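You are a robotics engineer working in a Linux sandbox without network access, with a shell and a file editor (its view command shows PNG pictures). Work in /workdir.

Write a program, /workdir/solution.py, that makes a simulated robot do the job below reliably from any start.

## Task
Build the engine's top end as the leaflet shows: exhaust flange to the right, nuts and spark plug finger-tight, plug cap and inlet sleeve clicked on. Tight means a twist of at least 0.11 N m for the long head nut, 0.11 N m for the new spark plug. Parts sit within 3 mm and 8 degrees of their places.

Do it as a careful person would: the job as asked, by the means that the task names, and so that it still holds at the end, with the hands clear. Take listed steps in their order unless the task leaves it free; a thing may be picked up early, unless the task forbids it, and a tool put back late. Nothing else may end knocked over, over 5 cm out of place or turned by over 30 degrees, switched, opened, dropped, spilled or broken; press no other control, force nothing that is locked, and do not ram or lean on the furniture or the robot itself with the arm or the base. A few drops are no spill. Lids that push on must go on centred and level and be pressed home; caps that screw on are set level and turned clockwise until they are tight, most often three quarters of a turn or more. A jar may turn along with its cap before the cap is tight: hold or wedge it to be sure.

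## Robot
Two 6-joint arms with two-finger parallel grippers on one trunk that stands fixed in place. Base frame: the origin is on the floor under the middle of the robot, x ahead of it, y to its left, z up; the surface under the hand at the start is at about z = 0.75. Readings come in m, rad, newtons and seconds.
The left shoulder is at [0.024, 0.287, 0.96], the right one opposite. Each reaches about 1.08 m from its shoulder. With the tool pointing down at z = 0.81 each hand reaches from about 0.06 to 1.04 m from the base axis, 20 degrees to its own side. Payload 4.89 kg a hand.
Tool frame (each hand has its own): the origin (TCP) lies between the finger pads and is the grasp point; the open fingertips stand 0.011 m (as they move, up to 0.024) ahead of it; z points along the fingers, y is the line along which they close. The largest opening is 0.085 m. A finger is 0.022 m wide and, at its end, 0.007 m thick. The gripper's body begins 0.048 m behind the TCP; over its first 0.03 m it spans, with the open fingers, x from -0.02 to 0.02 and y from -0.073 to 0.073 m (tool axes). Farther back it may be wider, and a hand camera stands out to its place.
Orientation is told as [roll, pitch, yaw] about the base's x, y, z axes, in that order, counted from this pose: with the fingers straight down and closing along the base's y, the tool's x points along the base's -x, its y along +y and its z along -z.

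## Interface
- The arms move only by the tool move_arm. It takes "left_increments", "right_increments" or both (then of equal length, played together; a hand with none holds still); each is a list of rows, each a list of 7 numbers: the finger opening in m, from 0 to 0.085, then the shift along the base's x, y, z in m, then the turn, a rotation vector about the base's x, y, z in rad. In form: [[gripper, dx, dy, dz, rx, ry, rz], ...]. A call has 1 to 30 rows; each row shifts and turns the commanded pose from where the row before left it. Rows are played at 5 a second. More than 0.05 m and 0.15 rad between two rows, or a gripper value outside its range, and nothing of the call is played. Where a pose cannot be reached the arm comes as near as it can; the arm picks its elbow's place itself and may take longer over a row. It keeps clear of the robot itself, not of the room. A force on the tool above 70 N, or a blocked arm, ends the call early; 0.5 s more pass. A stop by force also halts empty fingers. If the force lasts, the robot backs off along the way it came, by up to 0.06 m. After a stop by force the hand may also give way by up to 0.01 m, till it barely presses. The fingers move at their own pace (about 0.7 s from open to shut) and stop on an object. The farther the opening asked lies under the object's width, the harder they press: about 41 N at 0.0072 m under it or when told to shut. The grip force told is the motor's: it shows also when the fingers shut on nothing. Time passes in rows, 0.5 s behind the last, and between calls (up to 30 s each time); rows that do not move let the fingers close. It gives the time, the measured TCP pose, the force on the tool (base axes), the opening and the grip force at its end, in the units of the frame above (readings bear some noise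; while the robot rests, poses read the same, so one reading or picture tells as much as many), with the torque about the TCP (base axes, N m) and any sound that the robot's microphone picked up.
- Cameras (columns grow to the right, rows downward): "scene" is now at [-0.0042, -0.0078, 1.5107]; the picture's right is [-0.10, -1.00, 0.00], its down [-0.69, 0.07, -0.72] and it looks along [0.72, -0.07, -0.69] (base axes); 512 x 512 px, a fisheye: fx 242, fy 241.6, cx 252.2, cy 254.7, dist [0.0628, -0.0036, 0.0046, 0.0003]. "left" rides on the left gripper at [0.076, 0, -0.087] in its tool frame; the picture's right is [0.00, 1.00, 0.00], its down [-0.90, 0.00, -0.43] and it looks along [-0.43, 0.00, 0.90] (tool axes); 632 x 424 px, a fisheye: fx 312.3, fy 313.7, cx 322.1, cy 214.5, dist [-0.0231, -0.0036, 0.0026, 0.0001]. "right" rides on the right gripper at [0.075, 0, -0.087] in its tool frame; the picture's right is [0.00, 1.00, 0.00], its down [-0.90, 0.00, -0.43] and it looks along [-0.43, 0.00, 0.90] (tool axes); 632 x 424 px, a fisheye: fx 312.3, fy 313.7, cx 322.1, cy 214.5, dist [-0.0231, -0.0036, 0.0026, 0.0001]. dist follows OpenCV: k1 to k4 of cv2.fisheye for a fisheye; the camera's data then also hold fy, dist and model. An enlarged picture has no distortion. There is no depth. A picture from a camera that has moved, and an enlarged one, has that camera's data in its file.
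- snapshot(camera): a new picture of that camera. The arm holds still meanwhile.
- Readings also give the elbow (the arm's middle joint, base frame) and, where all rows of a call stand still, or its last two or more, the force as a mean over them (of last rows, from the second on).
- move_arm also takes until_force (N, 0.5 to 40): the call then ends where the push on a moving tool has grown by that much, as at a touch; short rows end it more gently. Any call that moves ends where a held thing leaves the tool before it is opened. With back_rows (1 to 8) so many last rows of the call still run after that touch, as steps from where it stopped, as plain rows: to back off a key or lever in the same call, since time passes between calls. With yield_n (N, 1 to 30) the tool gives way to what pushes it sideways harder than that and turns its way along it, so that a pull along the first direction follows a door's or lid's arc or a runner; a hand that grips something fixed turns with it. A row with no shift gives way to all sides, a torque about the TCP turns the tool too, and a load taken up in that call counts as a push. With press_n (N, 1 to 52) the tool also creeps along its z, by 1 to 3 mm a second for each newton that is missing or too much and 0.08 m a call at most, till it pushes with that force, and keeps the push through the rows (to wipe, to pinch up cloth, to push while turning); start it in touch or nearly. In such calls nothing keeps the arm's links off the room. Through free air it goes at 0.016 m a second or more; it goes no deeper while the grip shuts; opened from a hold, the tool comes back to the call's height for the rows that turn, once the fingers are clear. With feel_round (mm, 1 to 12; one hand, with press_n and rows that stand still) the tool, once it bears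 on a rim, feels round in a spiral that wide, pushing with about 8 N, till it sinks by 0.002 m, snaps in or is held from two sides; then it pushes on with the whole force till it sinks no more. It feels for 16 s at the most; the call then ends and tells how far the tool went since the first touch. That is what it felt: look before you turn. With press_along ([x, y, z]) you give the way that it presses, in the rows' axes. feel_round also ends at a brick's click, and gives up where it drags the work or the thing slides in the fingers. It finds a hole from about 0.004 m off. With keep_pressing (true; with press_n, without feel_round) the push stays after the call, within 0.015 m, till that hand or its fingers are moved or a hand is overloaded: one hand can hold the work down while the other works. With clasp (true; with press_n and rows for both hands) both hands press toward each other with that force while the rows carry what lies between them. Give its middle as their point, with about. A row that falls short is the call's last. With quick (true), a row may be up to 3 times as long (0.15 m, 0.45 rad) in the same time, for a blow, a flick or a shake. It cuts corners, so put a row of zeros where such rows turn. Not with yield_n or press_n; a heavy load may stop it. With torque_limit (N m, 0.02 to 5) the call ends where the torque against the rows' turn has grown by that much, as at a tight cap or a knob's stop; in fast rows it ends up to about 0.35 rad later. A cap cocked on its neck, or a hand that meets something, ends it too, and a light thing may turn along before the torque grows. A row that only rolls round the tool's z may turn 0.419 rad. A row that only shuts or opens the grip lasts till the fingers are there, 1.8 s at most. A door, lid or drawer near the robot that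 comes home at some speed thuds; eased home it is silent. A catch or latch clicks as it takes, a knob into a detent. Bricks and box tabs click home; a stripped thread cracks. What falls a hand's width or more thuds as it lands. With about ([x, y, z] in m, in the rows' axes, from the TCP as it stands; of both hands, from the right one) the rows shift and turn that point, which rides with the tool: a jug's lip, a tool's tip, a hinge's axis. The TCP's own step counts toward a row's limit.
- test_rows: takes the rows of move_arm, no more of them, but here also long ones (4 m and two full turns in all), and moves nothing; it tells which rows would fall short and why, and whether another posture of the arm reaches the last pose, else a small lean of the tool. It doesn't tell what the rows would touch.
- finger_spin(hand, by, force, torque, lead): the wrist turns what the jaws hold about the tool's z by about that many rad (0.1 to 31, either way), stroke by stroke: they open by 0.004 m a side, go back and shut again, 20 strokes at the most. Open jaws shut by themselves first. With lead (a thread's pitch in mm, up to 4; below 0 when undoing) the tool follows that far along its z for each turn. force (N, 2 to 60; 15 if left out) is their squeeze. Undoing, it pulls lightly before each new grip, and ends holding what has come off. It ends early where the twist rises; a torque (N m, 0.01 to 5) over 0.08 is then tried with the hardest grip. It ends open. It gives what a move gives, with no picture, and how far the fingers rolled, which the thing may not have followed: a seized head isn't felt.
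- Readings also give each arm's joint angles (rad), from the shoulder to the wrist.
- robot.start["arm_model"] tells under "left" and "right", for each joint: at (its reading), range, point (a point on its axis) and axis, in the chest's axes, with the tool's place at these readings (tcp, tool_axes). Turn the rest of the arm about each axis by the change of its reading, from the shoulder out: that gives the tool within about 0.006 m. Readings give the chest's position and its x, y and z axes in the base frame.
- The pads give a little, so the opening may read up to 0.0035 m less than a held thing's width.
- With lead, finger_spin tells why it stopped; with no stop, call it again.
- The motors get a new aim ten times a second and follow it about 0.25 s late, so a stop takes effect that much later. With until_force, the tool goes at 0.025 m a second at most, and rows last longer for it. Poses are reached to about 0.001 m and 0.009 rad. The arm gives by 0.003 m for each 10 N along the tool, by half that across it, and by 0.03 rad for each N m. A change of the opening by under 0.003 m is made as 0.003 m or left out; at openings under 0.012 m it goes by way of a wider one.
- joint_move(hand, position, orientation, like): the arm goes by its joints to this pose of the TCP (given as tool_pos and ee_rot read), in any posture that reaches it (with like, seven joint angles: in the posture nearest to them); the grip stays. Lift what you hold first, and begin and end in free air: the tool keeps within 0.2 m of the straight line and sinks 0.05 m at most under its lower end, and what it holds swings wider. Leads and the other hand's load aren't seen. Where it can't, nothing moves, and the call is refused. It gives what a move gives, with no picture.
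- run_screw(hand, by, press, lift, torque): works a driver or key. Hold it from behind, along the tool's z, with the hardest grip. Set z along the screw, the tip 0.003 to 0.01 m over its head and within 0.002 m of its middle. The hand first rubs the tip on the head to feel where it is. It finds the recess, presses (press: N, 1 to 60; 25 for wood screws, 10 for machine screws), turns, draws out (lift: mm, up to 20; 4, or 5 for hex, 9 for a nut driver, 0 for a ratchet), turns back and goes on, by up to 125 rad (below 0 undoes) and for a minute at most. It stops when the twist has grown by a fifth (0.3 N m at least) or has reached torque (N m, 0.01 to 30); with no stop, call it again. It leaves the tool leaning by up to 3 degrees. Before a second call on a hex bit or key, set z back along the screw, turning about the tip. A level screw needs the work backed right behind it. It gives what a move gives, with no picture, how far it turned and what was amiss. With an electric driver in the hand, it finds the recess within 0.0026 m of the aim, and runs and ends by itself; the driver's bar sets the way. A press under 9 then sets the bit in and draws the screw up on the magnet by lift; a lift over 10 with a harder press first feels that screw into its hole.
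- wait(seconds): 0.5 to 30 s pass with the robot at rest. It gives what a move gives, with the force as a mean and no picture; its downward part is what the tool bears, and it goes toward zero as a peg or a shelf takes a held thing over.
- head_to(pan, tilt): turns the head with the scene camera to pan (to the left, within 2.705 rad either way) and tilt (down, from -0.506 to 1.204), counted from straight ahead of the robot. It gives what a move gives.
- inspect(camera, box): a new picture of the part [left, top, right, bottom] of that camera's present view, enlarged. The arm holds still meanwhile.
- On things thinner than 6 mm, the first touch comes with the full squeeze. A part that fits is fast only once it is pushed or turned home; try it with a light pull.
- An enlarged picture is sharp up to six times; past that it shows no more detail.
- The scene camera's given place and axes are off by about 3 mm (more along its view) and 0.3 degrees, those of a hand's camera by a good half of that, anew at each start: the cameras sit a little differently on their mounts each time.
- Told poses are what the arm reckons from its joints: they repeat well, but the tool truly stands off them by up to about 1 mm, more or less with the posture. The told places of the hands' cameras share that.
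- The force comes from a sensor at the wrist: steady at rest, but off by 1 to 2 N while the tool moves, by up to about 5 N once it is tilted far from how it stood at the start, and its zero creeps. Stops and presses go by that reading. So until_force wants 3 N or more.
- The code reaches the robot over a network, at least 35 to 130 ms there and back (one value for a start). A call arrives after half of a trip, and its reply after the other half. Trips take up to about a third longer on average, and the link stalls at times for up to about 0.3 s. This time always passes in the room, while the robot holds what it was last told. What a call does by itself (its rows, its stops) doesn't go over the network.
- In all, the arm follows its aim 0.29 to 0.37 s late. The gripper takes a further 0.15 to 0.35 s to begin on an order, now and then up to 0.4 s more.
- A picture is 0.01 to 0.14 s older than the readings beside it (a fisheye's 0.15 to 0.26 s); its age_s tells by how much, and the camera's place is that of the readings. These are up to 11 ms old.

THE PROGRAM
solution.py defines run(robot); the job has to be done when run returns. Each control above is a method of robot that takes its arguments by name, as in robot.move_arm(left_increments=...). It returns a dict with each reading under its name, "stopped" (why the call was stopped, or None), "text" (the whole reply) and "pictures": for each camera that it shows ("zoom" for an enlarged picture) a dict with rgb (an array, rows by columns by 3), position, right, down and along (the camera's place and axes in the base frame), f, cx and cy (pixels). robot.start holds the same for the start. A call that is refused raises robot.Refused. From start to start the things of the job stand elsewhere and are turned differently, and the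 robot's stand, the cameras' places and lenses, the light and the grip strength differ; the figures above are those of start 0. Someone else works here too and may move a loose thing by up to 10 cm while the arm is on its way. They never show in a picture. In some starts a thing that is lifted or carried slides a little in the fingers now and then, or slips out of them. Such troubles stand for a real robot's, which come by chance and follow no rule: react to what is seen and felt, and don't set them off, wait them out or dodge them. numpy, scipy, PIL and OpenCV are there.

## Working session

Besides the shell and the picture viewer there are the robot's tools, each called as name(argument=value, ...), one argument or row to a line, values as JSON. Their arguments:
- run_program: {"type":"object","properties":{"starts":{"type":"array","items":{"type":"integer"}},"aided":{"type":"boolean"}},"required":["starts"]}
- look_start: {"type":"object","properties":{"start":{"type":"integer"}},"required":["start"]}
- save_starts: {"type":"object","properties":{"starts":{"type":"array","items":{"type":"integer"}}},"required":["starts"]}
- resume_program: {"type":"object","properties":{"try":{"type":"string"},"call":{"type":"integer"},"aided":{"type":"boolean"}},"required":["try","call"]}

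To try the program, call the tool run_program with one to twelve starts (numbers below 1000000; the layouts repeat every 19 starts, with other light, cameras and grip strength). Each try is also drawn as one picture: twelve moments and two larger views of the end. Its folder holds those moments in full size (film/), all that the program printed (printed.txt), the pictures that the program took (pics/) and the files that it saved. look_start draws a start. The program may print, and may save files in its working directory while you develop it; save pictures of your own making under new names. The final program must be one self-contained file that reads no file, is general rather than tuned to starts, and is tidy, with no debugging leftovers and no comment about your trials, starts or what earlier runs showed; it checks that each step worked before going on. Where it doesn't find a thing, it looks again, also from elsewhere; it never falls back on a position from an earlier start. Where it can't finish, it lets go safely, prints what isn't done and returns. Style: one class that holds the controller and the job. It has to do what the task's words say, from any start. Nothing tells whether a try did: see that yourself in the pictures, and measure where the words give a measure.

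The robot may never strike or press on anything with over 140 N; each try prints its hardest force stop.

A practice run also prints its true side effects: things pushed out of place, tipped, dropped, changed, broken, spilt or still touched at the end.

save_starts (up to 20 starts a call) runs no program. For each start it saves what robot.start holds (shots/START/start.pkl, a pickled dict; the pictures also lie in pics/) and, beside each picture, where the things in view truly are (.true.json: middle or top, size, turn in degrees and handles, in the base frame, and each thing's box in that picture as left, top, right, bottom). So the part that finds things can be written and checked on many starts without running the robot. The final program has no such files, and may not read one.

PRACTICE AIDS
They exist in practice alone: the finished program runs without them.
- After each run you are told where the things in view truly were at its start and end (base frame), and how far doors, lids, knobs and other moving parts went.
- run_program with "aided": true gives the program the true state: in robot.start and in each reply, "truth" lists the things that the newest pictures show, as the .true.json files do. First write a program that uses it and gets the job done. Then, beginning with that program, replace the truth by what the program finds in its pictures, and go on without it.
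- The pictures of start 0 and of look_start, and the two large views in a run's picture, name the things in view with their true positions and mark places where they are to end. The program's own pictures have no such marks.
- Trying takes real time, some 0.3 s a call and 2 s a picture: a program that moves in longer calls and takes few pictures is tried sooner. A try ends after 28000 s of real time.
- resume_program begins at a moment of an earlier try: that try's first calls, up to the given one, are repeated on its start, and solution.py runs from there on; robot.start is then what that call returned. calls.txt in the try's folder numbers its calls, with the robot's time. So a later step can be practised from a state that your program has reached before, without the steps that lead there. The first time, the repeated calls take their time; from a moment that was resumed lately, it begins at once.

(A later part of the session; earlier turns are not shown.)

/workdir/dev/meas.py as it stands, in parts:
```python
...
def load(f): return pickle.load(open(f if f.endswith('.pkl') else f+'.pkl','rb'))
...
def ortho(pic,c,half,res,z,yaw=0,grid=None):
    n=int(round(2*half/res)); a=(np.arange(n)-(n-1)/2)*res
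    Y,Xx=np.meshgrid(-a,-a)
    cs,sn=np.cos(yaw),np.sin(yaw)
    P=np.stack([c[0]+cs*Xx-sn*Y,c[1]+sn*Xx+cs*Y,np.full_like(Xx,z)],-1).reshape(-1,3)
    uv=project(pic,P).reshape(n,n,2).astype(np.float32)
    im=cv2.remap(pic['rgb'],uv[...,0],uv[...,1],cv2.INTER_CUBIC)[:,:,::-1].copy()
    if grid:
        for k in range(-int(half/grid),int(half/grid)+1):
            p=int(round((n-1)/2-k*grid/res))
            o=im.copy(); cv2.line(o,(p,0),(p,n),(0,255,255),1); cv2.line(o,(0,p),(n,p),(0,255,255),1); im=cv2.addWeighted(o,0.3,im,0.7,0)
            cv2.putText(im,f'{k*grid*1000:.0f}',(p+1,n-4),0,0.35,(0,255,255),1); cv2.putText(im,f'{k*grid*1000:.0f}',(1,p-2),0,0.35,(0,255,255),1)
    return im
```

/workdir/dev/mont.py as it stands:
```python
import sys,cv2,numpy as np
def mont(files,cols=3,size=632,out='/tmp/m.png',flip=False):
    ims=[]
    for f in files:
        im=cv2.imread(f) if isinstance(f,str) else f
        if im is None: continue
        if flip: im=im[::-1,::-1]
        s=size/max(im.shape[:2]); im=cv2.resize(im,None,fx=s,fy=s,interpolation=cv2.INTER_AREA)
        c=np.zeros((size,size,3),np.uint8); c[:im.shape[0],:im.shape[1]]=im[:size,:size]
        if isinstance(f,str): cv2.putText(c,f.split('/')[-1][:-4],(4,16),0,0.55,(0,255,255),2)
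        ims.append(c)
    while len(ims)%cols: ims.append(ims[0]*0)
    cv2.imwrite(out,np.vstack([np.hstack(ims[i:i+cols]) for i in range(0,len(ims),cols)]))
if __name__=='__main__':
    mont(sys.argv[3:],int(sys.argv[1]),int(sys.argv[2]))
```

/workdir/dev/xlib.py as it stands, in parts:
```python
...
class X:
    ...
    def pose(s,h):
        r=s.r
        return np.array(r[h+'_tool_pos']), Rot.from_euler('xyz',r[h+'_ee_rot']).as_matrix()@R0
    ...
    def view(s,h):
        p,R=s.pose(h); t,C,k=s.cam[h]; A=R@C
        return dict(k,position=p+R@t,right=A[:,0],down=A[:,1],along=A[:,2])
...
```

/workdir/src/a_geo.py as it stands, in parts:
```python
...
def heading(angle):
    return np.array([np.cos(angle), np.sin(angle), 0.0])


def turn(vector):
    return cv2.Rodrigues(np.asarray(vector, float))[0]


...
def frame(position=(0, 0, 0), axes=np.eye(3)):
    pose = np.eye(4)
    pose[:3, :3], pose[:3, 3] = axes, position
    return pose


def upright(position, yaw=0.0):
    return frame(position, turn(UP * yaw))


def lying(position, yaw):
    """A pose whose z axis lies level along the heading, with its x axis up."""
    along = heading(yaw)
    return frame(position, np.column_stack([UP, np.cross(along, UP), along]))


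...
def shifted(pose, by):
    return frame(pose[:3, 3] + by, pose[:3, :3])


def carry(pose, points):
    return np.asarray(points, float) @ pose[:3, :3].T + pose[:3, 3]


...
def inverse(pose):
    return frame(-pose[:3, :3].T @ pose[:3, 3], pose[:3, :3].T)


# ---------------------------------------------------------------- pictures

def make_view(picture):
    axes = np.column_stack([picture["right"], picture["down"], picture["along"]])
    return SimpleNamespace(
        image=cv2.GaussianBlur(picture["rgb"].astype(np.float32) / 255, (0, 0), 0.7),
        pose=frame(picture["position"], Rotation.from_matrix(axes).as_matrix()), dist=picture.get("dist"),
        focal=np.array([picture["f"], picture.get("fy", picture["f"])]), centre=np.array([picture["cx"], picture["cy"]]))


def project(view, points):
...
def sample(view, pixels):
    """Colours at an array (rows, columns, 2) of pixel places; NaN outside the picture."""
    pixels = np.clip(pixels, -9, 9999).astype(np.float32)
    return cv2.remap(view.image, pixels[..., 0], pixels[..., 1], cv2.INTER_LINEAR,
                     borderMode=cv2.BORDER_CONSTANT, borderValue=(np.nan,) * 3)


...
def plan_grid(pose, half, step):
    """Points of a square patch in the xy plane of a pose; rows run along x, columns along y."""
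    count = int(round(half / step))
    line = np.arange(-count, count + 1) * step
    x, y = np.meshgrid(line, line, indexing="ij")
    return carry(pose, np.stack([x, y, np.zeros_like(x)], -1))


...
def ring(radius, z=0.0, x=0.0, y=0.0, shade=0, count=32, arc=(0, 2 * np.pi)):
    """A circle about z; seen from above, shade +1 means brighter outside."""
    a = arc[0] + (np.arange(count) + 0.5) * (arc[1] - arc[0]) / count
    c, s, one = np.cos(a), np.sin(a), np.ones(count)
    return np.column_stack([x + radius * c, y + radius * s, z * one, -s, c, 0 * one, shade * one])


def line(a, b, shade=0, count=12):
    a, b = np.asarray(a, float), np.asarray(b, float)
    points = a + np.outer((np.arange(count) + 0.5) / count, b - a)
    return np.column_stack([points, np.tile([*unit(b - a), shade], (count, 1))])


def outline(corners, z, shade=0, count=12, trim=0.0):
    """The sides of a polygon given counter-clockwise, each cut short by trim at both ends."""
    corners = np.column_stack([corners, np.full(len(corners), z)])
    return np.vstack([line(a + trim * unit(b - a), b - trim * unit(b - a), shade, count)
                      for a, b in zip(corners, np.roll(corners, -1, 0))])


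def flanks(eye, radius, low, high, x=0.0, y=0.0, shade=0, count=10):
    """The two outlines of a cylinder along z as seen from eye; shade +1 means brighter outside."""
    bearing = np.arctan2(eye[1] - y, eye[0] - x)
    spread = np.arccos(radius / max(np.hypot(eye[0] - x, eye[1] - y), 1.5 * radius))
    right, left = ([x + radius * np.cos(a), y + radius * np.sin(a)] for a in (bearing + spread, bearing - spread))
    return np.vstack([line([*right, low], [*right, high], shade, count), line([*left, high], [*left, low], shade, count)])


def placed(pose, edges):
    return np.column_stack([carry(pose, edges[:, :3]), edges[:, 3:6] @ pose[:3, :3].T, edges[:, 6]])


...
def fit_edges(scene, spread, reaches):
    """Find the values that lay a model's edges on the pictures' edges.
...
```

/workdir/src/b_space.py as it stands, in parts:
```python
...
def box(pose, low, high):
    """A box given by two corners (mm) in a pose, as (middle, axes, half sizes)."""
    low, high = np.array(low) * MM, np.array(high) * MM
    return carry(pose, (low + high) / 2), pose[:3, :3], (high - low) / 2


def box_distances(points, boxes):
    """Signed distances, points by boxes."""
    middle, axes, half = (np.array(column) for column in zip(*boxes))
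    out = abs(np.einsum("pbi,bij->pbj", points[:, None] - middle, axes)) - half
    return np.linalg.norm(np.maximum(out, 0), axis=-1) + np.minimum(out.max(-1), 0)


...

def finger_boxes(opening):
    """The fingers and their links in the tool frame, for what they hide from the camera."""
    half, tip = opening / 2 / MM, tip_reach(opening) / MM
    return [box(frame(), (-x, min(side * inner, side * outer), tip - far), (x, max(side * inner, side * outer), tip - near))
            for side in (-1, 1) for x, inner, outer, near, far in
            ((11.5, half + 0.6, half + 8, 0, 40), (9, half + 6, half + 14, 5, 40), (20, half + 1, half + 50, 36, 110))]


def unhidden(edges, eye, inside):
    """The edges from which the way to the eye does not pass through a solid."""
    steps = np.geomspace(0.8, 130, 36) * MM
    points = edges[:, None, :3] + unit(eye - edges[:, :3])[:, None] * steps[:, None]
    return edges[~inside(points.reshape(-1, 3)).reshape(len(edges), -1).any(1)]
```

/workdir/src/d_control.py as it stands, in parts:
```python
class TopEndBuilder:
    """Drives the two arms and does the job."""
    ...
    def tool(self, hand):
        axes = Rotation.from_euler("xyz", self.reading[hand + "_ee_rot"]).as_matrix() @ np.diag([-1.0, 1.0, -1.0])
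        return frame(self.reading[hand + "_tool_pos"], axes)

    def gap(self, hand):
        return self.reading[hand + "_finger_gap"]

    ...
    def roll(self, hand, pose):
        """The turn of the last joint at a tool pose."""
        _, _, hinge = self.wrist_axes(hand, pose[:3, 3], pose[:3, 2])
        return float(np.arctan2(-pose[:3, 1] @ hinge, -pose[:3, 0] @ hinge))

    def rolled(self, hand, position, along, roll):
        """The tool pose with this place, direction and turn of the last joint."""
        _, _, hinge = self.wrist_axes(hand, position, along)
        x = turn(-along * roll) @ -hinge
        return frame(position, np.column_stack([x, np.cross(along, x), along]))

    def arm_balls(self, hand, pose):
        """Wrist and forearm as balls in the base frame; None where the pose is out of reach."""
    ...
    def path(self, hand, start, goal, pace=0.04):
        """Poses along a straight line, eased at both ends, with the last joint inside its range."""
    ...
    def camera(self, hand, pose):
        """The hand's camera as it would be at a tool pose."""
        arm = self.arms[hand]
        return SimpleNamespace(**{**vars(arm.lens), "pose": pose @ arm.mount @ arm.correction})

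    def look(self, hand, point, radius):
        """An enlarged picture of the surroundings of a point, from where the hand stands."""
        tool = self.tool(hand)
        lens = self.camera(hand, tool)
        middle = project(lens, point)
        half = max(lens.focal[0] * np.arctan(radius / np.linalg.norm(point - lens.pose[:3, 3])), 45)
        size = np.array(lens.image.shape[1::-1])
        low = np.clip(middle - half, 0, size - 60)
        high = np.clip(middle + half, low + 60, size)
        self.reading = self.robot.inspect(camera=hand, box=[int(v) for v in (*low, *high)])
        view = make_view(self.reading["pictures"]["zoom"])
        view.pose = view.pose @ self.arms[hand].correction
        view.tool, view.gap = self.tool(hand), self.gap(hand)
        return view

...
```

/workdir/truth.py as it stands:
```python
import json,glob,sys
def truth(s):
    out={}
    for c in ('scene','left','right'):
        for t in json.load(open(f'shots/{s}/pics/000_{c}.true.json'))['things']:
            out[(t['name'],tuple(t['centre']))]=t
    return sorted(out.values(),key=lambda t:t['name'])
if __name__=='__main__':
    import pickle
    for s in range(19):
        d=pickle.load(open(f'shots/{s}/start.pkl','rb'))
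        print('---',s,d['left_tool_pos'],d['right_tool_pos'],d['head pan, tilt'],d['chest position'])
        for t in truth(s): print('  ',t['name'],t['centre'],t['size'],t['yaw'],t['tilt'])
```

View /tmp/m.png

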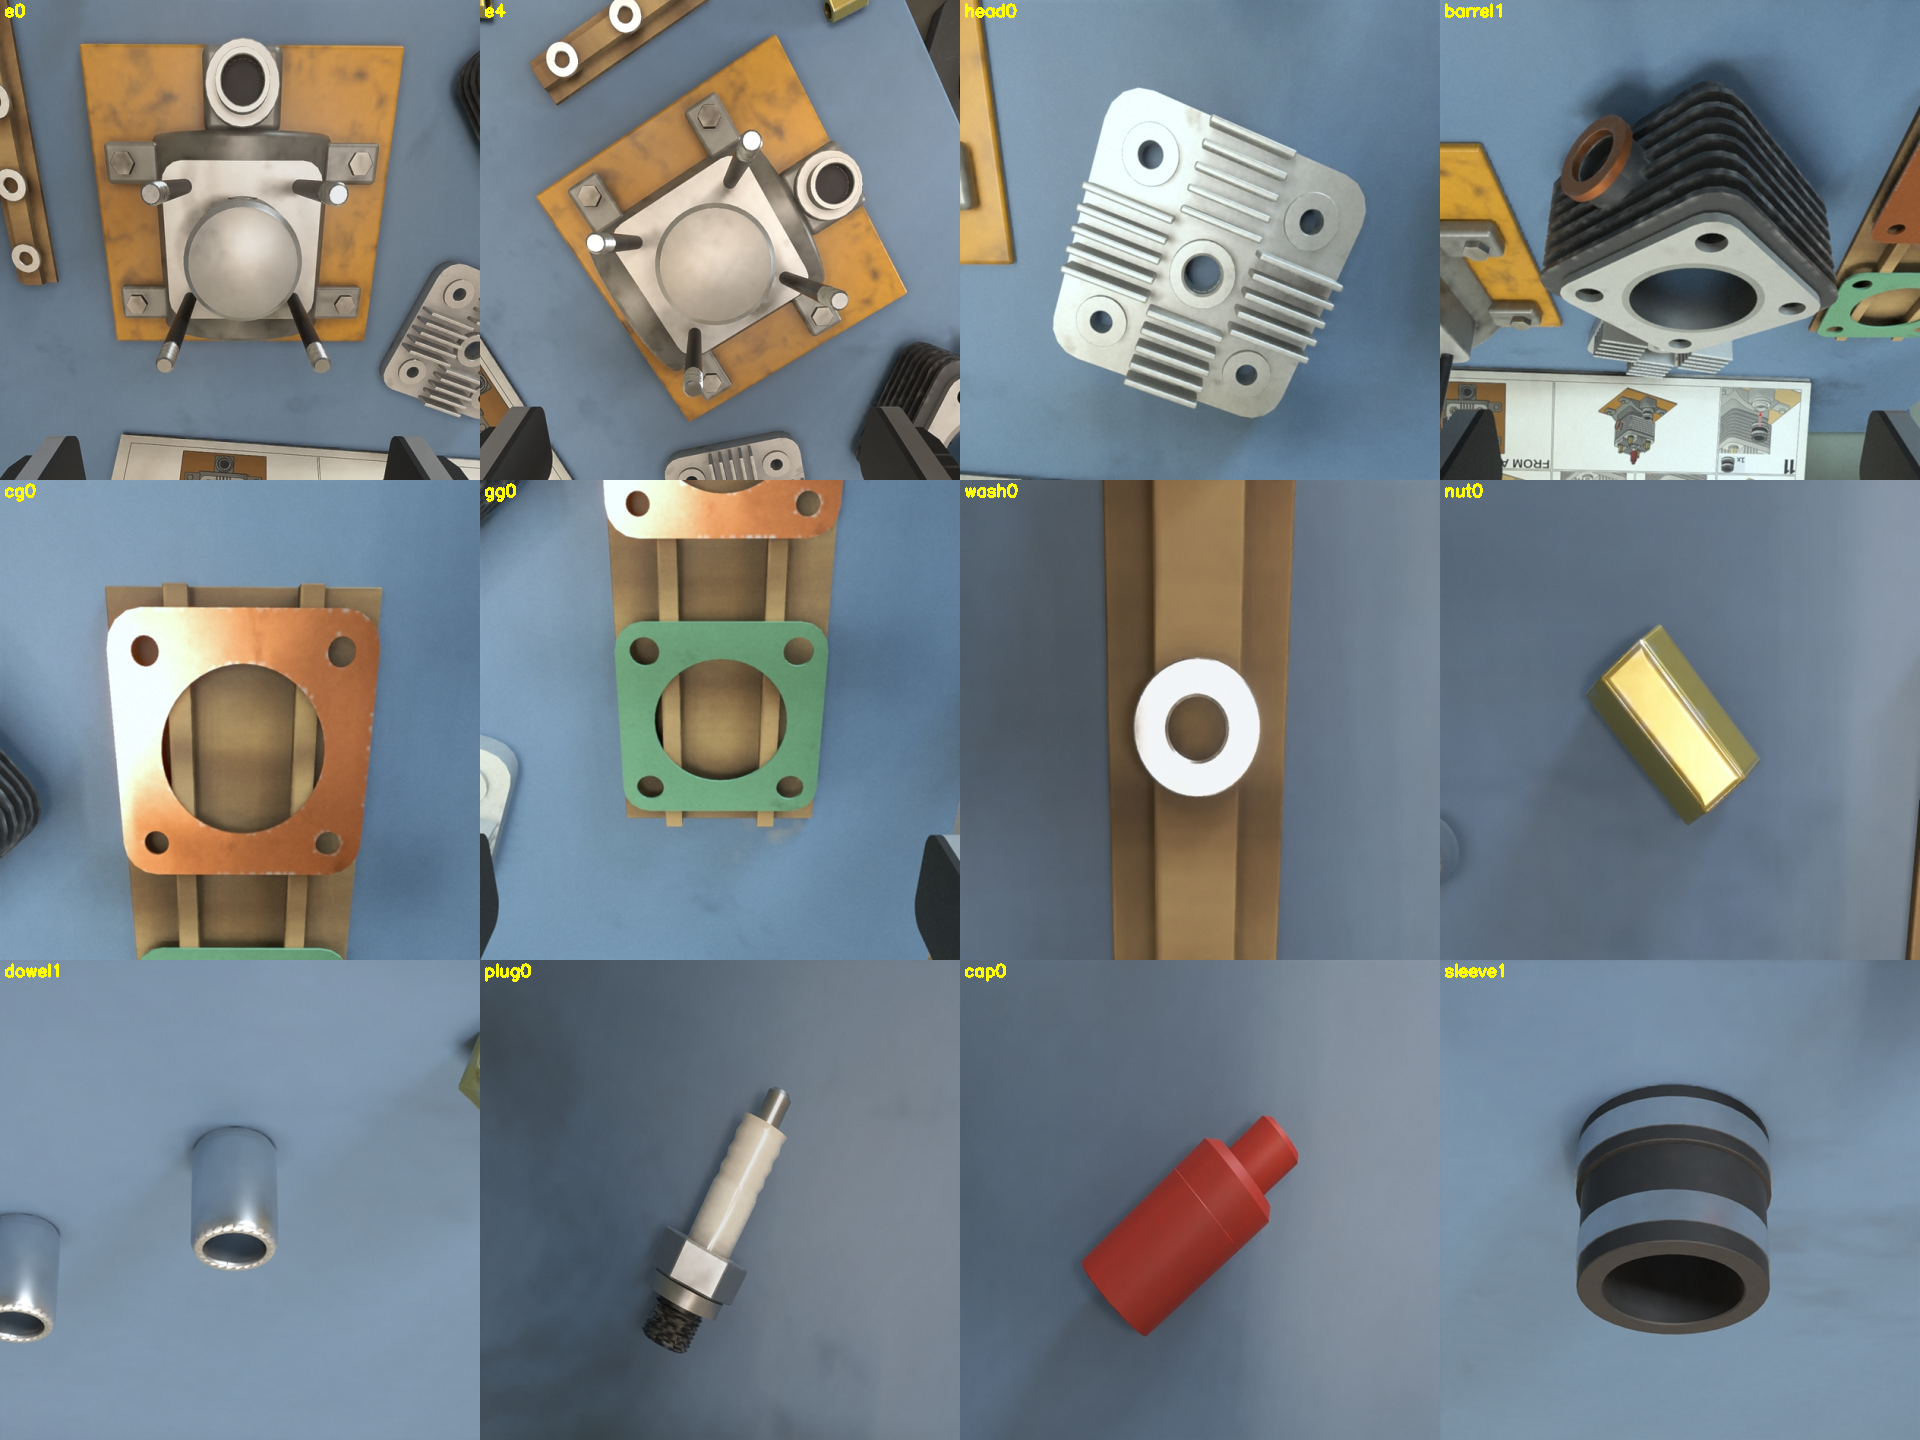

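```bash
cd /workdir/dev && R=../runs/002_start0 && python3 mont.py 3 632 $R/leaf_z0.png $R/leaf_z1.png $R/leaf_z2.png $R/leaf_z3.png $R/leaf_z4.png $R/leaf_z5.png; cd ..; cat runs/006_start0/printed.txt | head -60; cat solution.py; python3 - <<'E'
import pickle
d=pickle.load(open('shots/0/start.pkl','rb'))
for k,v in d.items():
    if k=='pictures':
        for c,p in v.items(): print(c,{a:(b.shape if hasattr(b,'shape') and b.size>10 else b) for a,b in p.items()})
    else: print(k,repr(v)[:1500])
E
cat shots/0/pics/000_scene.true.json | head -60
```

```text
import sys,time; sys.path.insert(0,'/workdir/dev')
from xlib import *
def run(robot):
    x=X(robot)
    x.move('left',[0.55,0.25,1.15],ori(-1.57,-0.3))
    x.move('left',[0.55,0.22,1.12],ori(-1.57,-1.05))
    k=0
    for yaw,g in [(0,0.085),(-1.57,0.085),(-1.57,0.02),(1.57,0.02)]:
        x.move('right',[0.55,-0.16,1.0],ori(yaw),g=g,rest=4)
        pic=x.zoom('left',[0.55,-0.16,1.10],120,f'g{k}')
        pickle.dump(x.pose('right'),open(f'gp{k}.pkl','wb')); k+=1
    x.move('left',[0.45,0.3,1.15],ori(0,0))
    x.move('right',[0.85,-0.35,1.0],ori(0,0),g=0.085)
    x.move('right',[0.98,-0.36,0.92],ori(1.2,-0.9)); x.snap('right','side')
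    x.move('right',[0.8,-0.25,1.05],ori(0,-0.4)); x.snap('right','front')
stopped None
text 'clock: 0.0\nleft_tool_pos: [0.539, 0.1538, 1.1236]\nleft_ee_rot: [0.0, 0.0, 0.0]\nleft_force: [0.0, 0.0, 0.0]\nleft_moment: [0.0, 0.0, 0.0]\nleft_finger_gap: 0.0852\nleft_finger_force: 0.2\nleft_joint angles: [0.26, 0.094, 0.0, 1.522, 1.616, 1.571, 0.26]\nleft_elbow: [0.0971, 0.4031, 1.3829]\nright_tool_pos: [0.5966, -0.4029, 1.1389]\nright_ee_rot: [0.0, 0.0, 0.0]\nright_force: [0.0, 0.0, 0.0]\nright_moment: [0.0, 0.0, 0.0]\nright_finger_gap: 0.0852\nright_finger_force: 0.0\nright_joint angles: [-0.22, 0.066, 0.0, 1.513, 1.578, 1.571, -0.22]\nright_elbow: [0.0888, -0.4191, 1.3839]\nchest position: [-0.0, -0.0001, 0.9601]\nchest axes: [[1.0, 0.0, 0.0], [0.0, 1.0, 0.0], [0.0, 0.0, 1.0]]\nhead pan, tilt: [-0.096, 0.766]'
clock 0.0
left_tool_pos [0.539, 0.1538, 1.1236]
left_ee_rot [0.0, 0.0, 0.0]
left_force [0.0, 0.0, 0.0]
left_moment [0.0, 0.0, 0.0]
left_finger_gap 0.0852
left_finger_force 0.2
left_joint angles [0.26, 0.094, 0.0, 1.522, 1.616, 1.571, 0.26]
left_elbow [0.0971, 0.4031, 1.3829]
right_tool_pos [0.5966, -0.4029, 1.1389]
right_ee_rot [0.0, 0.0, 0.0]
right_force [0.0, 0.0, 0.0]
right_moment [0.0, 0.0, 0.0]
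right_finger_gap 0.0852
right_finger_force 0.0
right_joint angles [-0.22, 0.066, 0.0, 1.513, 1.578, 1.571, -0.22]
right_elbow [0.0888, -0.4191, 1.3839]
chest position [-0.0, -0.0001, 0.9601]
chest axes [[1.0, 0.0, 0.0], [0.0, 1.0, 0.0], [0.0, 0.0, 1.0]]
head pan, tilt [-0.096, 0.766]
scene {'position': array([-0.0042, -0.0078,  1.5107]), 'right': array([-0.0951, -0.9955,  0.    ]), 'down': array([-0.69  ,  0.0659, -0.7208]), 'along': array([ 0.7175, -0.0686, -0.6931]), 'f': 242.0, 'cx': 252.2, 'cy': 254.7, 'fy': 241.6, 'dist': array([ 0.0628, -0.0036,  0.0046,  0.0003]), 'model': 'fisheye', 'age_s': 0.193, 'rgb': (512, 512, 3)}
right {'position': array([ 0.5212, -0.4023,  1.2274]), 'right': array([1.e-04, 1.e+00, 4.e-04]), 'down': array([ 9.026e-01, -3.000e-04,  4.306e-01]), 'along': array([ 4.306e-01,  3.000e-04, -9.026e-01]), 'f': 312.3, 'cx': 322.1, 'cy': 214.5, 'fy': 313.7, 'dist': array([-0.0231, -0.0036,  0.0026,  0.0001]), 'model': 'fisheye', 'age_s': 0.182, 'rgb': (424, 632, 3)}
left {'position': array([0.4625, 0.1541, 1.2105]), 'right': array([5.e-04, 1.e+00, 2.e-04]), 'down': array([ 9.024e-01, -5.000e-04,  4.310e-01]), 'along': array([ 4.310e-01, -1.000e-04, -9.024e-01]), 'f': 312.3, 'cx': 322.1, 'cy': 214.5, 'fy': 313.7, 'dist': array([-0.0231, -0.0036,  0.0026,  0.0001]), 'model': 'fisheye', 'age_s': 0.203, 'rgb': (424, 632, 3)}
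arm_model {'left': {'at': [0.26023, 0.09355, 0.0, 1.52175, 1.61565, 1.57062, 0.26023], 'range': [[-2.96706, 2.96706], [-1.65806, 1.95477], [0.0, 0.0], [0.03491, 2.86234], [-1.15192, 4.76475], [-2.96706, 2.96706], [-3.05433, 3.05433]], 'point': [[0.06, 0.42, 0.0], [0.0245, 0.2866, 0.0], [0.0245, 0.2866, 0.0], [0.0966, 0.403, 0.4231], [0.475, 0.3023, 0.4057], [0.4424, 0.1795, 0.4057], [0.539, 0.1538, 0.3057]], 'axis': [[0.0, 0.0, -1.0], [0.2572, 0.9663, 0.0], [0.0, 0.0, 0.0], [0.2572, 0.9663, 0.0], [-0.2572, -0.9663, 0.0], [0.9663, -0.2572, 0.0003], [-0.0003, 0.0002, 1.0]], 'slides': [False, False, False, False, False, False, False], 'tcp': [0.5391, 0.1538, 0.1637], 'tool_axes': [[-1.0, -0.0001, -0.0003], [-0.0001, 1.0, -0.0002], [0.0003, -0.0002, -1.0]]}, 'right': {'at': [-0.22026, 0.06615, 0.0, 1.51233, 1.57813, 1.57097, -0.22061], 'range': [[-2.96706, 2.96706], [-1.65806, 1.95477], [0.0, 0.0], [0.03491, 2.86234], [-1.15192, 4.76475], [-2.96706, 2.96706], [-3.05433, 3.05433]], 'point': [[0.06, -0.42, 0.0], [0.0901, -0.2853, 0.0], [0.0901, -0.2853, 0.0], [0.0889, -0.4193, 0.4241], [0.4714, -0.5049, 0.4211], [0.4992, -0.381, 0.4211], [0.5967, -0.4028, 0.3211]], 'axis': [[0.0, 0.0, 1.0], [0.2184, 0.9759, 0.0], [0.0, 0.0, 0.0], [0.2184, 0.9759, 0.0], [-0.2184, -0.9759, 0.0], [-0.9759, 0.2184, 0.0002], [-0.0003, -0.0001, -1.0]], 'slides': [False, False, False, False, False, False, False], 'tcp': [0.5967, -0.4029, 0.179], 'tool_axes': [[-1.0, -0.0004, 0.0003], [-0.0004, 1.0, -0.0001], [-0.00
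{"time_s": 0.0, "things": [{"name": "green foot gasket", "centre": [0.805, 0.265, 0.763], "size": [0.09, 0.09, 0.002], "yaw": -90.0, "tilt": 0, "foot_top_z": [0.762, 0.763], "box": [166, 248, 186, 262]}, {"name": "cylinder barrel", "centre": [0.687, 0.119, 0.785], "size": [0.118, 0.104, 0.07], "yaw": -142.0, "tilt": 0, "foot_top_z": [0.75, 0.82], "box": [187, 251, 222, 284]}, {"name": "copper head gasket", "centre": [0.682, 0.265, 0.763], "size": [0.09, 0.09, 0.002], "yaw": -90.0, "tilt": 0, "foot_top_z": [0.762, 0.763], "box": [161, 266, 184, 283]}, {"name": "cylinder head", "centre": [0.855, 0.105, 0.765], "size": [0.104, 0.104, 0.03], "yaw": 160.0, "tilt": 0, "foot_top_z": [0.75, 0.78], "box": [198, 236, 224, 256]}, {"name": "hollow dowel", "centre": [0.664, -0.312, 0.758], "size": [0.012, 0.012, 0.016], "yaw": -89.0, "tilt": 0, "foot_top_z": [0.75, 0.766]}, {"name": "hollow dowel", "centre": [0.685, -0.345, 0.758], "size": [0.012, 0.012, 0.016], "yaw": 71.0, "tilt": 0, "foot_top_z": [0.75, 0.766]}, {"name": "head washer", "centre": [0.743, -0.218, 0.763], "size": [0.019, 0.019, 0.002], "yaw": -90.0, "tilt": 0, "foot_top_z": [0.762, 0.764]}, {"name": "head washer", "centre": [0.651, -0.218, 0.763], "size": [0.019, 0.019, 0.002], "yaw": -90.0, "tilt": 0, "foot_top_z": [0.762, 0.764]}, {"name": "head washer", "centre": [0.697, -0.218, 0.763], "size": [0.019, 0.019, 0.002], "yaw": -90.0, "tilt": 0, "foot_top_z": [0.762, 0.764]}, {"name": "head washer", "centre": [0.789, -0.218, 0.763], "size": [0.019, 0.019, 0.002], "yaw": -90.0, "tilt": 0, "foot_top_z": [0.762, 0.764]}, {"name": "long head nut", "centre": [0.622, -0.158, 0.756], "size": [0.015, 0.013, 0.024], "yaw": 84.0, "tilt": 90, "foot_top_z": [0.75, 0.763]}, {"name": "long head nut", "centre": [0.646, -0.271, 0.756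], "size": [0.015, 0.013, 0.024], "yaw": 130.0, "tilt": 90, "foot_top_z": [0.75, 0.763]}, {"name": "long head nut", "centre": [0.85, -0.34, 0.756], "size": [0.015, 0.013, 0.024], "yaw": 0.0, "tilt": 90, "foot_top_z": [0.75, 0.763]}, {"name": "long head nut", "centre": [0.819, -0.275, 0.756], "size": [0.015, 0.013, 0.024], "yaw": 53.0, "tilt": 90, "foot_top_z": [0.75, 0.763]}, {"name": "new spark plug", "centre": [0.683, -0.541, 0.76], "size": [0.024, 0.021, 0.066], "yaw": -117.0, "tilt": 90, "foot_top_z": [0.75, 0.771], "box": [351, 257, 357, 268]}, {"name": "red plug cap", "centre": [0.788, -0.367, 0.76], "size": [0.02, 0.02, 0.046], "yaw": -49.0, "tilt": 90, "foot_top_z": [0.75, 0.77]}]}
```

View /tmp/m.png

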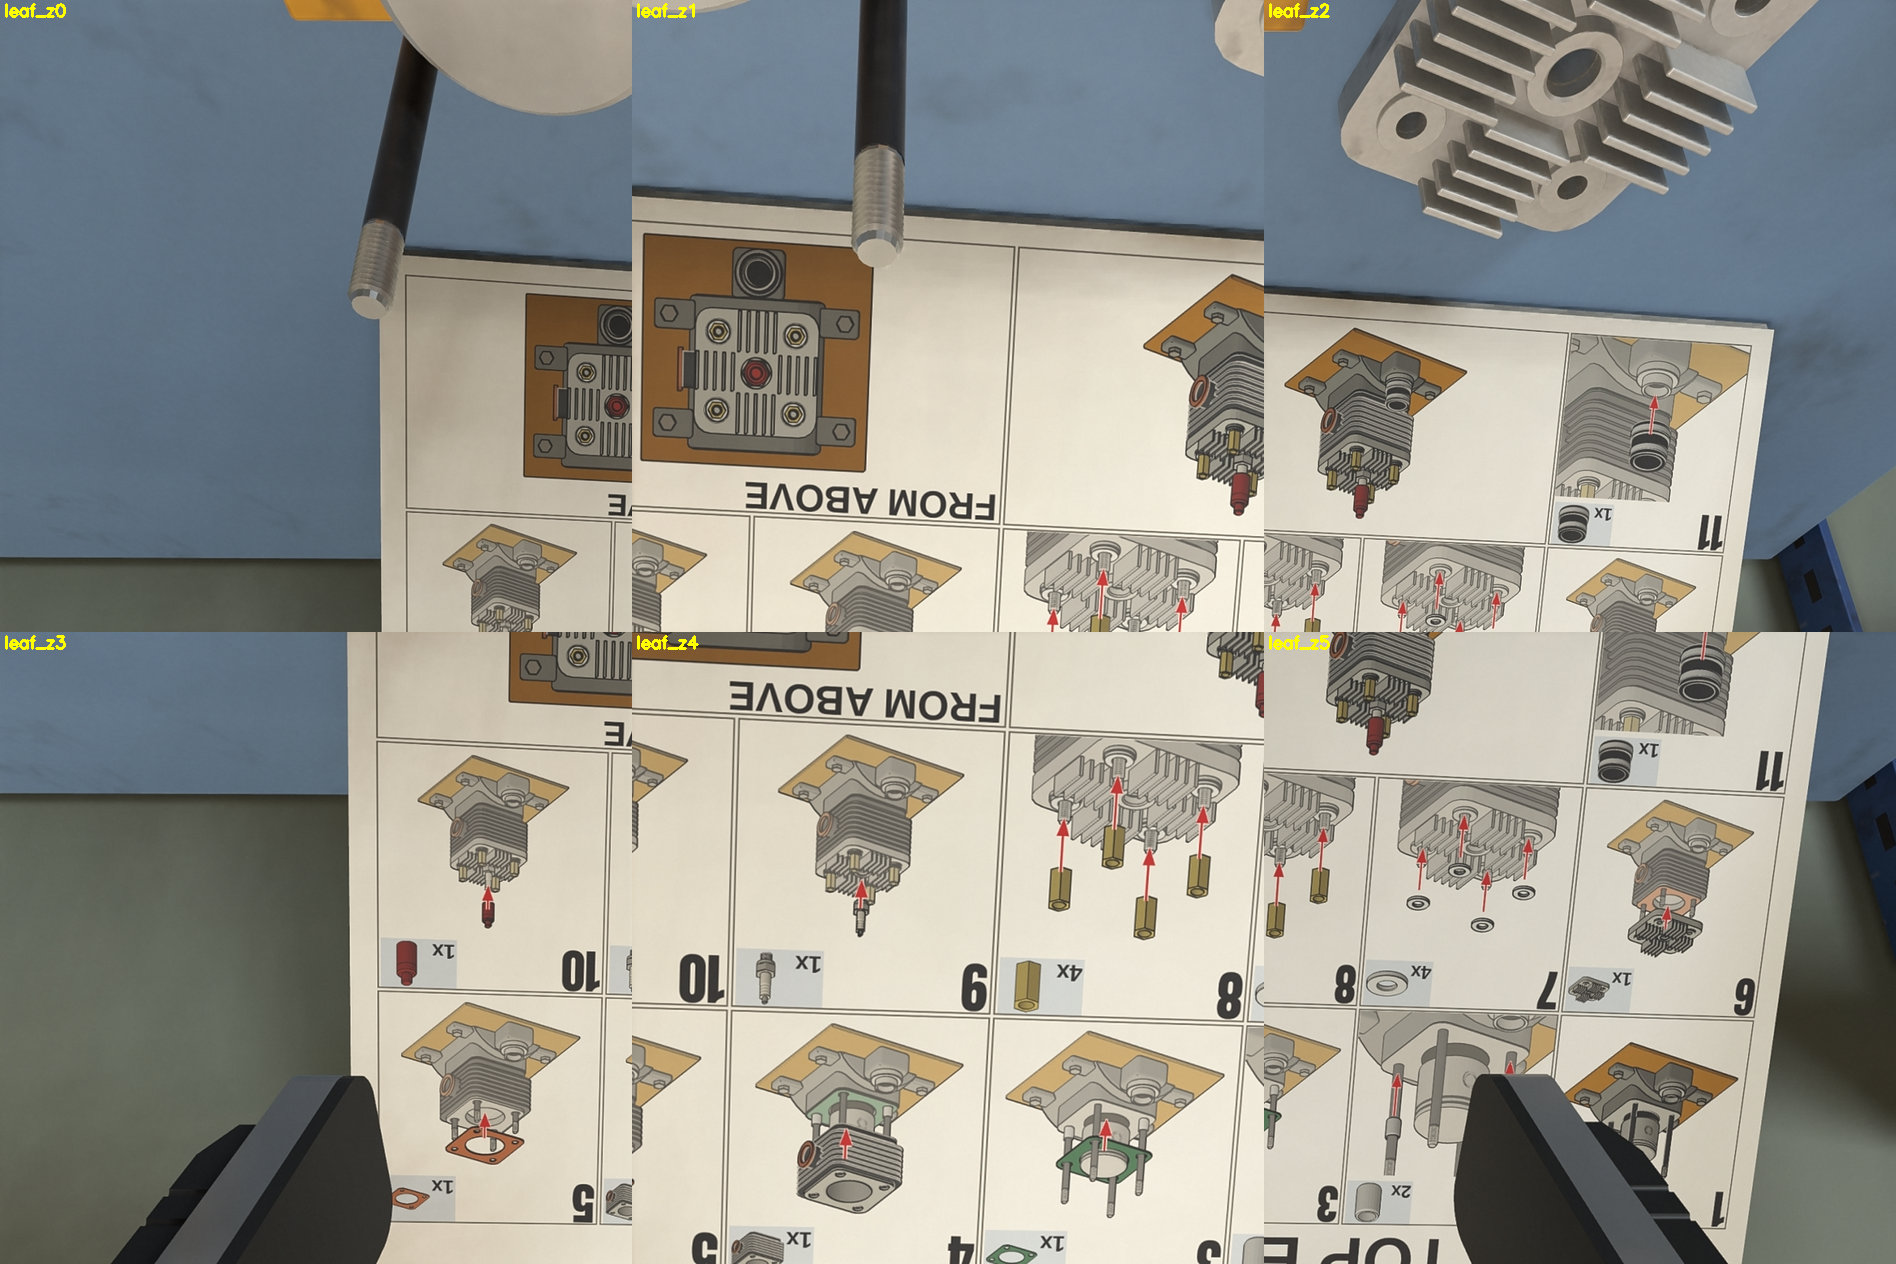

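```bash
cd /workdir && cat > src/c1_kinds.py <<'E'


# ---------------------------------------------------------------- the parts, in millimetres
# A shape gives its edges as seen from an eye, tells which points lie inside it, and has a size.

def square(half):
    return [(a * half, b * half) for a, b in QUARTERS]


def hexagon(flat):
    return [flat / np.cos(np.pi / 6) * heading(np.pi / 6 + k * np.pi / 3)[:2] for k in range(6)]


def stud_holes(radius, z, shade=0):
    return np.vstack([ring(radius, z, x, y, shade, 16) for x, y in square(32.5)])


def turned_shape(sections, bore=0.0, depth=np.inf):
    """Sections (top, radius, is a hexagon) stacked along z, bored from the bottom to a depth."""
    tops = np.array([section[0] for section in sections], float)
    height, widest = tops[-1], max(radius * (1.155 if six else 1) for _, radius, six in sections)

    def edges(eye):
        found = [ring(bore, z) for z in (0, height) if bore and z < depth]
        for low, (high, radius, six) in zip([0, *tops], sections):
            count = int(2 + (high - low) / 1.5)
            if six:
                found += [outline(hexagon(radius), z, count=5) for z in (low, high)]
                found += [line([*corner, low], [*corner, high], count=count) for corner in hexagon(radius)]
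            else:
                found += [ring(radius, z, count=int(16 + 2 * radius)) for z in (low, high)]
                found += [flanks(eye, radius, low, high, count=count)]
        return np.vstack(found)

    def inside(points):
        radius, six = np.array(sections, float)[np.minimum(np.searchsorted(tops, points[:, 2]), len(tops) - 1), 1:].T
        out = np.hypot(points[:, 0], points[:, 1])
        flat = abs(points @ np.transpose([heading(k * np.pi / 3) for k in range(3)])).max(1)
        return ((np.where(six, flat, out) < radius - 0.15) & (abs(points[:, 2] - height / 2) < height / 2 - 0.15)
                & ((out > bore + 0.15) | (points[:, 2] > depth) | (bore == 0)))

    return dict(edges=edges, inside=inside, low=(-widest, -widest, 0), high=(widest, widest, height))


def gasket_shape(bore, hole):
    found = np.vstack([outline(square(45), 1.5, count=20, trim=12), ring(bore, 1.5, count=64), stud_holes(hole, 1.5)])
    return dict(edges=lambda eye: found, inside=lambda points: points[:, 2] < 0, low=(-45, -45, 0), high=(45, 45, 1.5))


def barrel_shape():
    found = np.vstack([outline(square(45), 70, -1, 20, trim=12), ring(28.5, 69, shade=1, count=64), stud_holes(6.05, 70, 1)])
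    return dict(edges=lambda eye: found, inside=lambda points: points[:, 2] < 0, low=(-52, -52, 0), high=(66, 52, 70))


def head_shape():
    fins = [(x, y, 16.5) for x in (-15, -7.5, 0, 7.5, 15) for y in (-33.5, 33.5)]
    fins += [(side * x, 0, 15.3) for x in (20, 27.3, 34.6, 42, 49.3) for side in (-1, 1)]
    found = np.vstack([outline(square(52), 12, count=20, trim=15), stud_holes(4.6, 15, 1), stud_holes(10.2, 15),
                       ring(7.4, 18, shade=1), ring(12.7, 18),
                       *[line([x + side * 1.2, y - half, 30], [x + side * 1.2, y + half, 30], count=3)
                         for x, y, half in fins for side in (-1, 1)]])
    middle, half = np.array([(x, y) for x, y, _ in fins]), np.array([(1.1, half) for _, _, half in fins])

    def inside(points):
        return (points[:, 2] < 29.8) & (abs(points[:, None, :2] - middle) < half).all(-1).any(-1)

    return dict(edges=lambda eye: found, inside=inside, low=(-52, -52, 0), high=(52, 52, 30))


def engine_shape():
    fixed = np.vstack([outline([(77.8, 95.7), (-107.6, 95.7), (-107.6, -95.7), (77.8, -95.7)], 3.6, count=24),
                       outline(square(46), 48, -1, 16, trim=12), ring(25.65, 110, shade=-1, count=48),
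                       ring(11.1, 53.4, -82, shade=1), ring(13.6, 53.4, -82), stud_holes(3, 153)])

    def inside(points):
        x, y, z = points.T
        return ((np.hypot(x, y) < 26) & (z < 109)) | ((abs(x) < 60) & (abs(y) < 50) & (z < 40)) | (
            (np.hypot(x + 82, y) < 17) & (z < 50))

    return dict(edges=lambda eye: np.vstack([fixed, *[flanks(eye, 3.95, 100, 135, x, y, 1) for x, y in square(32.5)]]),
                inside=inside, low=(-108, -96, 0), high=(78, 96, 153))


def kind(name, shape, hand, count=1, period=0.0, rest=0.0, lies_at=None):
    """A sort of part. It looks the same after a turn by period (0: any turn), stands rest above the
    bench, and if it can lie on its side its axis is then lies_at above the bench."""
    return SimpleNamespace(name=name, hand=hand, count=count, period=period, rest=rest * MM,
                           lies_at=lies_at and lies_at * MM, height=shape["high"][2] * MM, **shape)


ENGINE = kind("engine", engine_shape(), None, period=2 * np.pi)
DOWEL = kind("hollow dowel", turned_shape([(16, 6, False)], 4.5), "right", 2, lies_at=6)
FOOT_GASKET = kind("green foot gasket", gasket_shape(29.3, 6.2), "left", period=np.pi / 2, rest=12)
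BARREL = kind("cylinder barrel", barrel_shape(), "left", period=2 * np.pi)
HEAD_GASKET = kind("copper head gasket", gasket_shape(28.8, 4.5), "left", period=np.pi / 2, rest=12)
HEAD = kind("cylinder head", head_shape(), "left", period=np.pi)
WASHER = kind("head washer", turned_shape([(2.4, 9.5, False)], 4.6), "right", 4, rest=12)
NUT = kind("long head nut", turned_shape([(24, 6.5, True)], 4.2), "right", 4, period=np.pi / 3, lies_at=6.5)
PLUG = kind("new spark plug", turned_shape([(12, 7, False), (17, 10, False), (27, 10.5, True), (59, 5.9, False), (66, 3, False)]),
            "right", period=np.pi / 3, lies_at=10.5)
CAP = kind("red plug cap", turned_shape([(35, 10, False), (46, 5.5, False)], 6.3, 30), "right", lies_at=10)
SLEEVE = kind("inlet sleeve", turned_shape([(32, 17.8, False)], 13.3), "right", lies_at=18.5)
KINDS = [DOWEL, FOOT_GASKET, BARREL, HEAD_GASKET, HEAD, WASHER, NUT, PLUG, CAP, SLEEVE]


# ---------------------------------------------------------------- measuring parts

def middle_of(sort, pose):
    return carry(pose, [0, 0, sort.height / 2])


def bounds(sort, pose):
    return box(pose, sort.low, sort.high)


def load_balls(held):
    """A held part as balls in the tool frame."""
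    low, high = np.array(held.kind.low) * MM, np.array(held.kind.high) * MM
    radius = min(0.012, (high - low).min() / 2)
    lines = [np.linspace(a + radius, b - radius, int((b - a) / 0.02) + 2) for a, b in zip(low, high)]
    points = carry(held.grip, list(itertools.product(*lines)))
    return np.column_stack([points, np.full(len(points), radius)])


def seen_edges(sort, pose, view, screens=()):
    """A part's edges, in its own frame, that neither itself, the fingers nor other boxes hide."""
    eye = carry(inverse(pose), view.pose[:3, 3])
    edges = sort.edges(eye / MM) * [MM, MM, MM, 1, 1, 1, 1]
    edges = unhidden(edges, eye, lambda points: sort.inside(points / MM))
    boxes = [*screens, *view.fingers]
    if boxes and len(edges):
        edges = unhidden(edges, eye, lambda points: box_distances(carry(pose, points), boxes).min(1) < 0)
    return edges


def nudged(pose, values, axes, pivot):
    """A pose shifted along and turned about the given axes, the turn being about pivot."""
    spin = turn(axes @ values[3:6])
    return frame(pivot + spin @ (pose[:3, 3] - pivot) + axes @ values[:3], spin @ pose[:3, :3])


def fit_part(sort, pose, views, spread, reaches, axes=np.eye(3), screens=()):
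    """The pose of a part that suits the pictures best, and how well. spread: three shifts, three turns."""
    seen = [seen_edges(sort, pose, view, screens) for view in views]
    pivot = middle_of(sort, pose)

    def scene(values):
        return [(view, placed(nudged(pose, values, axes, pivot), edges)) for view, edges in zip(views, seen) if len(edges)]

    values, quality = fit_edges(scene, np.maximum(spread, 1e-6), np.array(reaches) * MM)
    return nudged(pose, values, axes, pivot), quality
E
python3 - <<'E'
import re
p='/workdir/src/a_geo.py'; s=open(p).read()
s=s.replace('''pose=frame(picture["position"], Rotation.from_matrix(axes).as_matrix()), dist=picture.get("dist"),''','''pose=frame(picture["position"], Rotation.from_matrix(axes).as_matrix()), dist=picture.get("dist"), fingers=[],''')
open(p,'w').write(s)
p='/workdir/src/b_space.py'; s=open(p).read()
s=s.replace('''def finger_boxes(opening):
    """The fingers and their links in the tool frame, for what they hide from the camera."""''','''def finger_boxes(tool, opening):
    """The fingers and their links, for what they hide from the camera."""''').replace('box(frame(), (-x,','box(tool, (-x,')
open(p,'w').write(s)
p='/workdir/src/d_control.py'; s=open(p).read()
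s=s.replace('''        view.tool, view.gap = self.tool(hand), self.gap(hand)
''','''        view.fingers = finger_boxes(self.tool(hand), self.gap(hand))
''')
open(p,'w').write(s)
E
cat > build.sh <<'E'
#!/bin/bash
# build.sh            -> final solution.py
# build.sh dev/x.py   -> solution.py = sources + dev harness + x.py
cd /workdir
cat src/*.py > /tmp/core.py
if [ -n "$1" ]; then cat /tmp/core.py dev/harness.py "$1" > solution.py; else cp /tmp/core.py solution.py; fi
python3 -m py_compile solution.py && wc -l solution.py
E
chmod +x build.sh
cat > dev/t.py <<'E'
import sys,pickle,glob,json,os,time
sys.path.insert(0,'/workdir/dev'); sys.path.insert(0,'/workdir')
from mont import mont
exec(compile(''.join(open(f).read() for f in sorted(glob.glob('/workdir/src/*.py'))),'/tmp/core_t.py','exec'))
open('/tmp/core_t.py','w').write(''.join(open(f).read() for f in sorted(glob.glob('/workdir/src/*.py'))))
np.set_printoptions(precision=4,suppress=True,linewidth=170)
exec(open('/workdir/dev/show.py').read())
E
cat > dev/show.py <<'E'
def mkview(pic):
    return make_view(pic)
def lv(f): return mkview(pickle.load(open(f+'.pkl','rb')))
def moved(v,d):
    return SimpleNamespace(**{**vars(v),'pose':v.pose@frame(d[:3],turn(d[3:6]))})
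def dumpview(v,name,**extra):
    d={k:x for k,x in vars(v).items() if k not in('image','features')}; d.update(extra)
    cv2.imwrite(name+'.png',(np.clip(v.image,0,1)*255+0.5).astype(np.uint8)[:,:,::-1]); pickle.dump(d,open(name+'.vw','wb'))
def loadview(name):
    name=name[:-3] if name.endswith('.vw') else name
    v=SimpleNamespace(**pickle.load(open(name+'.vw','rb'))); v.image=cv2.imread(name+'.png')[:,:,::-1].astype(np.float32)/255; return v
def draw(v,edges,s=1,col=(0,255,0),im=None):
    if im is None:
        im=(np.clip(v.image,0,1)*255).astype(np.uint8)[:,:,::-1].copy()
        if s!=1: im=cv2.resize(im,None,fx=s,fy=s,interpolation=cv2.INTER_CUBIC)
    for p in project(v,edges[:,:3]):
        if np.all(abs(p)<5000): cv2.circle(im,tuple(np.round(((p+0.5)*s-0.5)*16).astype(int)),16,col,-1,cv2.LINE_AA,4)
    return im
def drawpart(v,sort,pose,**k): return draw(v,placed(pose,seen_edges(sort,pose,v)),**k)
def ortho(v,pose,half,step,grid=None):
    im=np.nan_to_num(sample(v,project(v,plan_grid(pose,half,step))))[::-1,::-1,::-1]
    im=(np.clip(im,0,1)*255).astype(np.uint8).copy(); n=im.shape[0]
    if grid:
        for k in range(-int(half/grid),int(half/grid)+1):
            p=int(round((n-1)/2-k*grid/step))
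            o=im.copy(); cv2.line(o,(p,0),(p,n),(0,255,255),1); cv2.line(o,(0,p),(n,p),(0,255,255),1); im=cv2.addWeighted(o,0.25,im,0.75,0)
            cv2.putText(im,f'{k*grid*1000:.0f}',(p+1,n-4),0,0.35,(0,255,255),1); cv2.putText(im,f'{k*grid*1000:.0f}',(1,p-2),0,0.35,(0,255,255),1)
    return im
def truth_pose(t,K):
    c=np.array(t['centre']); yaw=np.radians(t['yaw'])
    if t['tilt']>45:
        p=lying(c,yaw+LYING_YAW); return shifted(p,-p[:3,2]*K.height/2)
    p=upright(c-UP*K.height/2,yaw)
    if K is BARREL: p=p@frame([-.007,0,0])
    if K is NUT or K is PLUG: p=p@upright([0,0,0],np.pi/2)
    return p
LYING_YAW=0.0
E
cat > dev/c1.py <<'E'
from t import *
from truth import truth
os.chdir('/workdir')
cal=pickle.load(open('/tmp/cal0.pkl','rb'))
T=truth(0); ims=[]
byname={k.name:k for k in KINDS}
for f,hand,name in [('plug','right','new spark plug'),('cap','right','red plug cap'),('nut','right','long head nut'),('dowel','right','hollow dowel'),('head','left','cylinder head'),('barrel','left','cylinder barrel')]:
    vs=[moved(lv(f'runs/004_start0/{f}{k}'),cal[hand]) for k in range(3)]
    K=byname[name]
    t=min([t for t in T if t['name']==name],key=lambda t:np.linalg.norm(project(vs[0],t['centre'])-316))
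    p=truth_pose(t,K)
    ims.append(drawpart(vs[0],K,p))
mont(ims,3,500)
E
cd dev && python3 c1.py; cd ..; python3 - <<'E'
import sys; sys.path.insert(0,'/workdir/dev')
from t import *
d=pickle.load(open('/workdir/shots/0/start.pkl','rb'))
b=TopEndBuilder(SimpleNamespace(start=d))
for h in HANDS:
    a=b.arms[h]; print(h,a.base,a.side,a.upper,a.fore,a.knuckle,a.length,b.roll(h,b.tool(h)),d[h+'_joint angles'][6]); print(b.arm_balls(h,b.tool(h))[[0,1,3,-1]],d[h+'_elbow']); print(b.rolled(h,b.tool(h)[:3,3],-UP,b.roll(h,b.tool(h))))
E
```

```text
left [0.06   0.4199 0.9601] 0.12704636000000002 0.4249384224457982 0.39193434517626086 0.09991900507784657 0.2420300195368763 0.27309431311787474 0.26
[[0.539  0.1538 1.3656 0.058 ]
 [0.4428 0.1807 1.3656 0.062 ]
 [0.477  0.3031 1.3656 0.075 ]
 [0.1    0.4087 1.383  0.075 ]] [0.0971, 0.4031, 1.3829]
[[-1.      0.     -0.      0.539 ]
 [ 0.      1.     -0.      0.1538]
 [ 0.     -0.     -1.      1.1236]
 [ 0.      0.      0.      1.    ]]
right [ 0.06   -0.4201  0.9601] -0.12698553 0.4250434370695383 0.3919882710146237 0.09993533769627878 0.24208002643548074 0.20674707985718763 -0.22
[[ 0.5966 -0.4029  1.381   0.058 ]
 [ 0.4988 -0.3824  1.381   0.062 ]
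 [ 0.4727 -0.5067  1.381   0.075 ]
 [ 0.0891 -0.4262  1.3841  0.075 ]] [0.0888, -0.4191, 1.3839]
[[-1.     -0.     -0.      0.5966]
 [-0.      1.     -0.     -0.4029]
 [ 0.      0.     -1.      1.1389]
 [ 0.      0.      0.      1.    ]]
```

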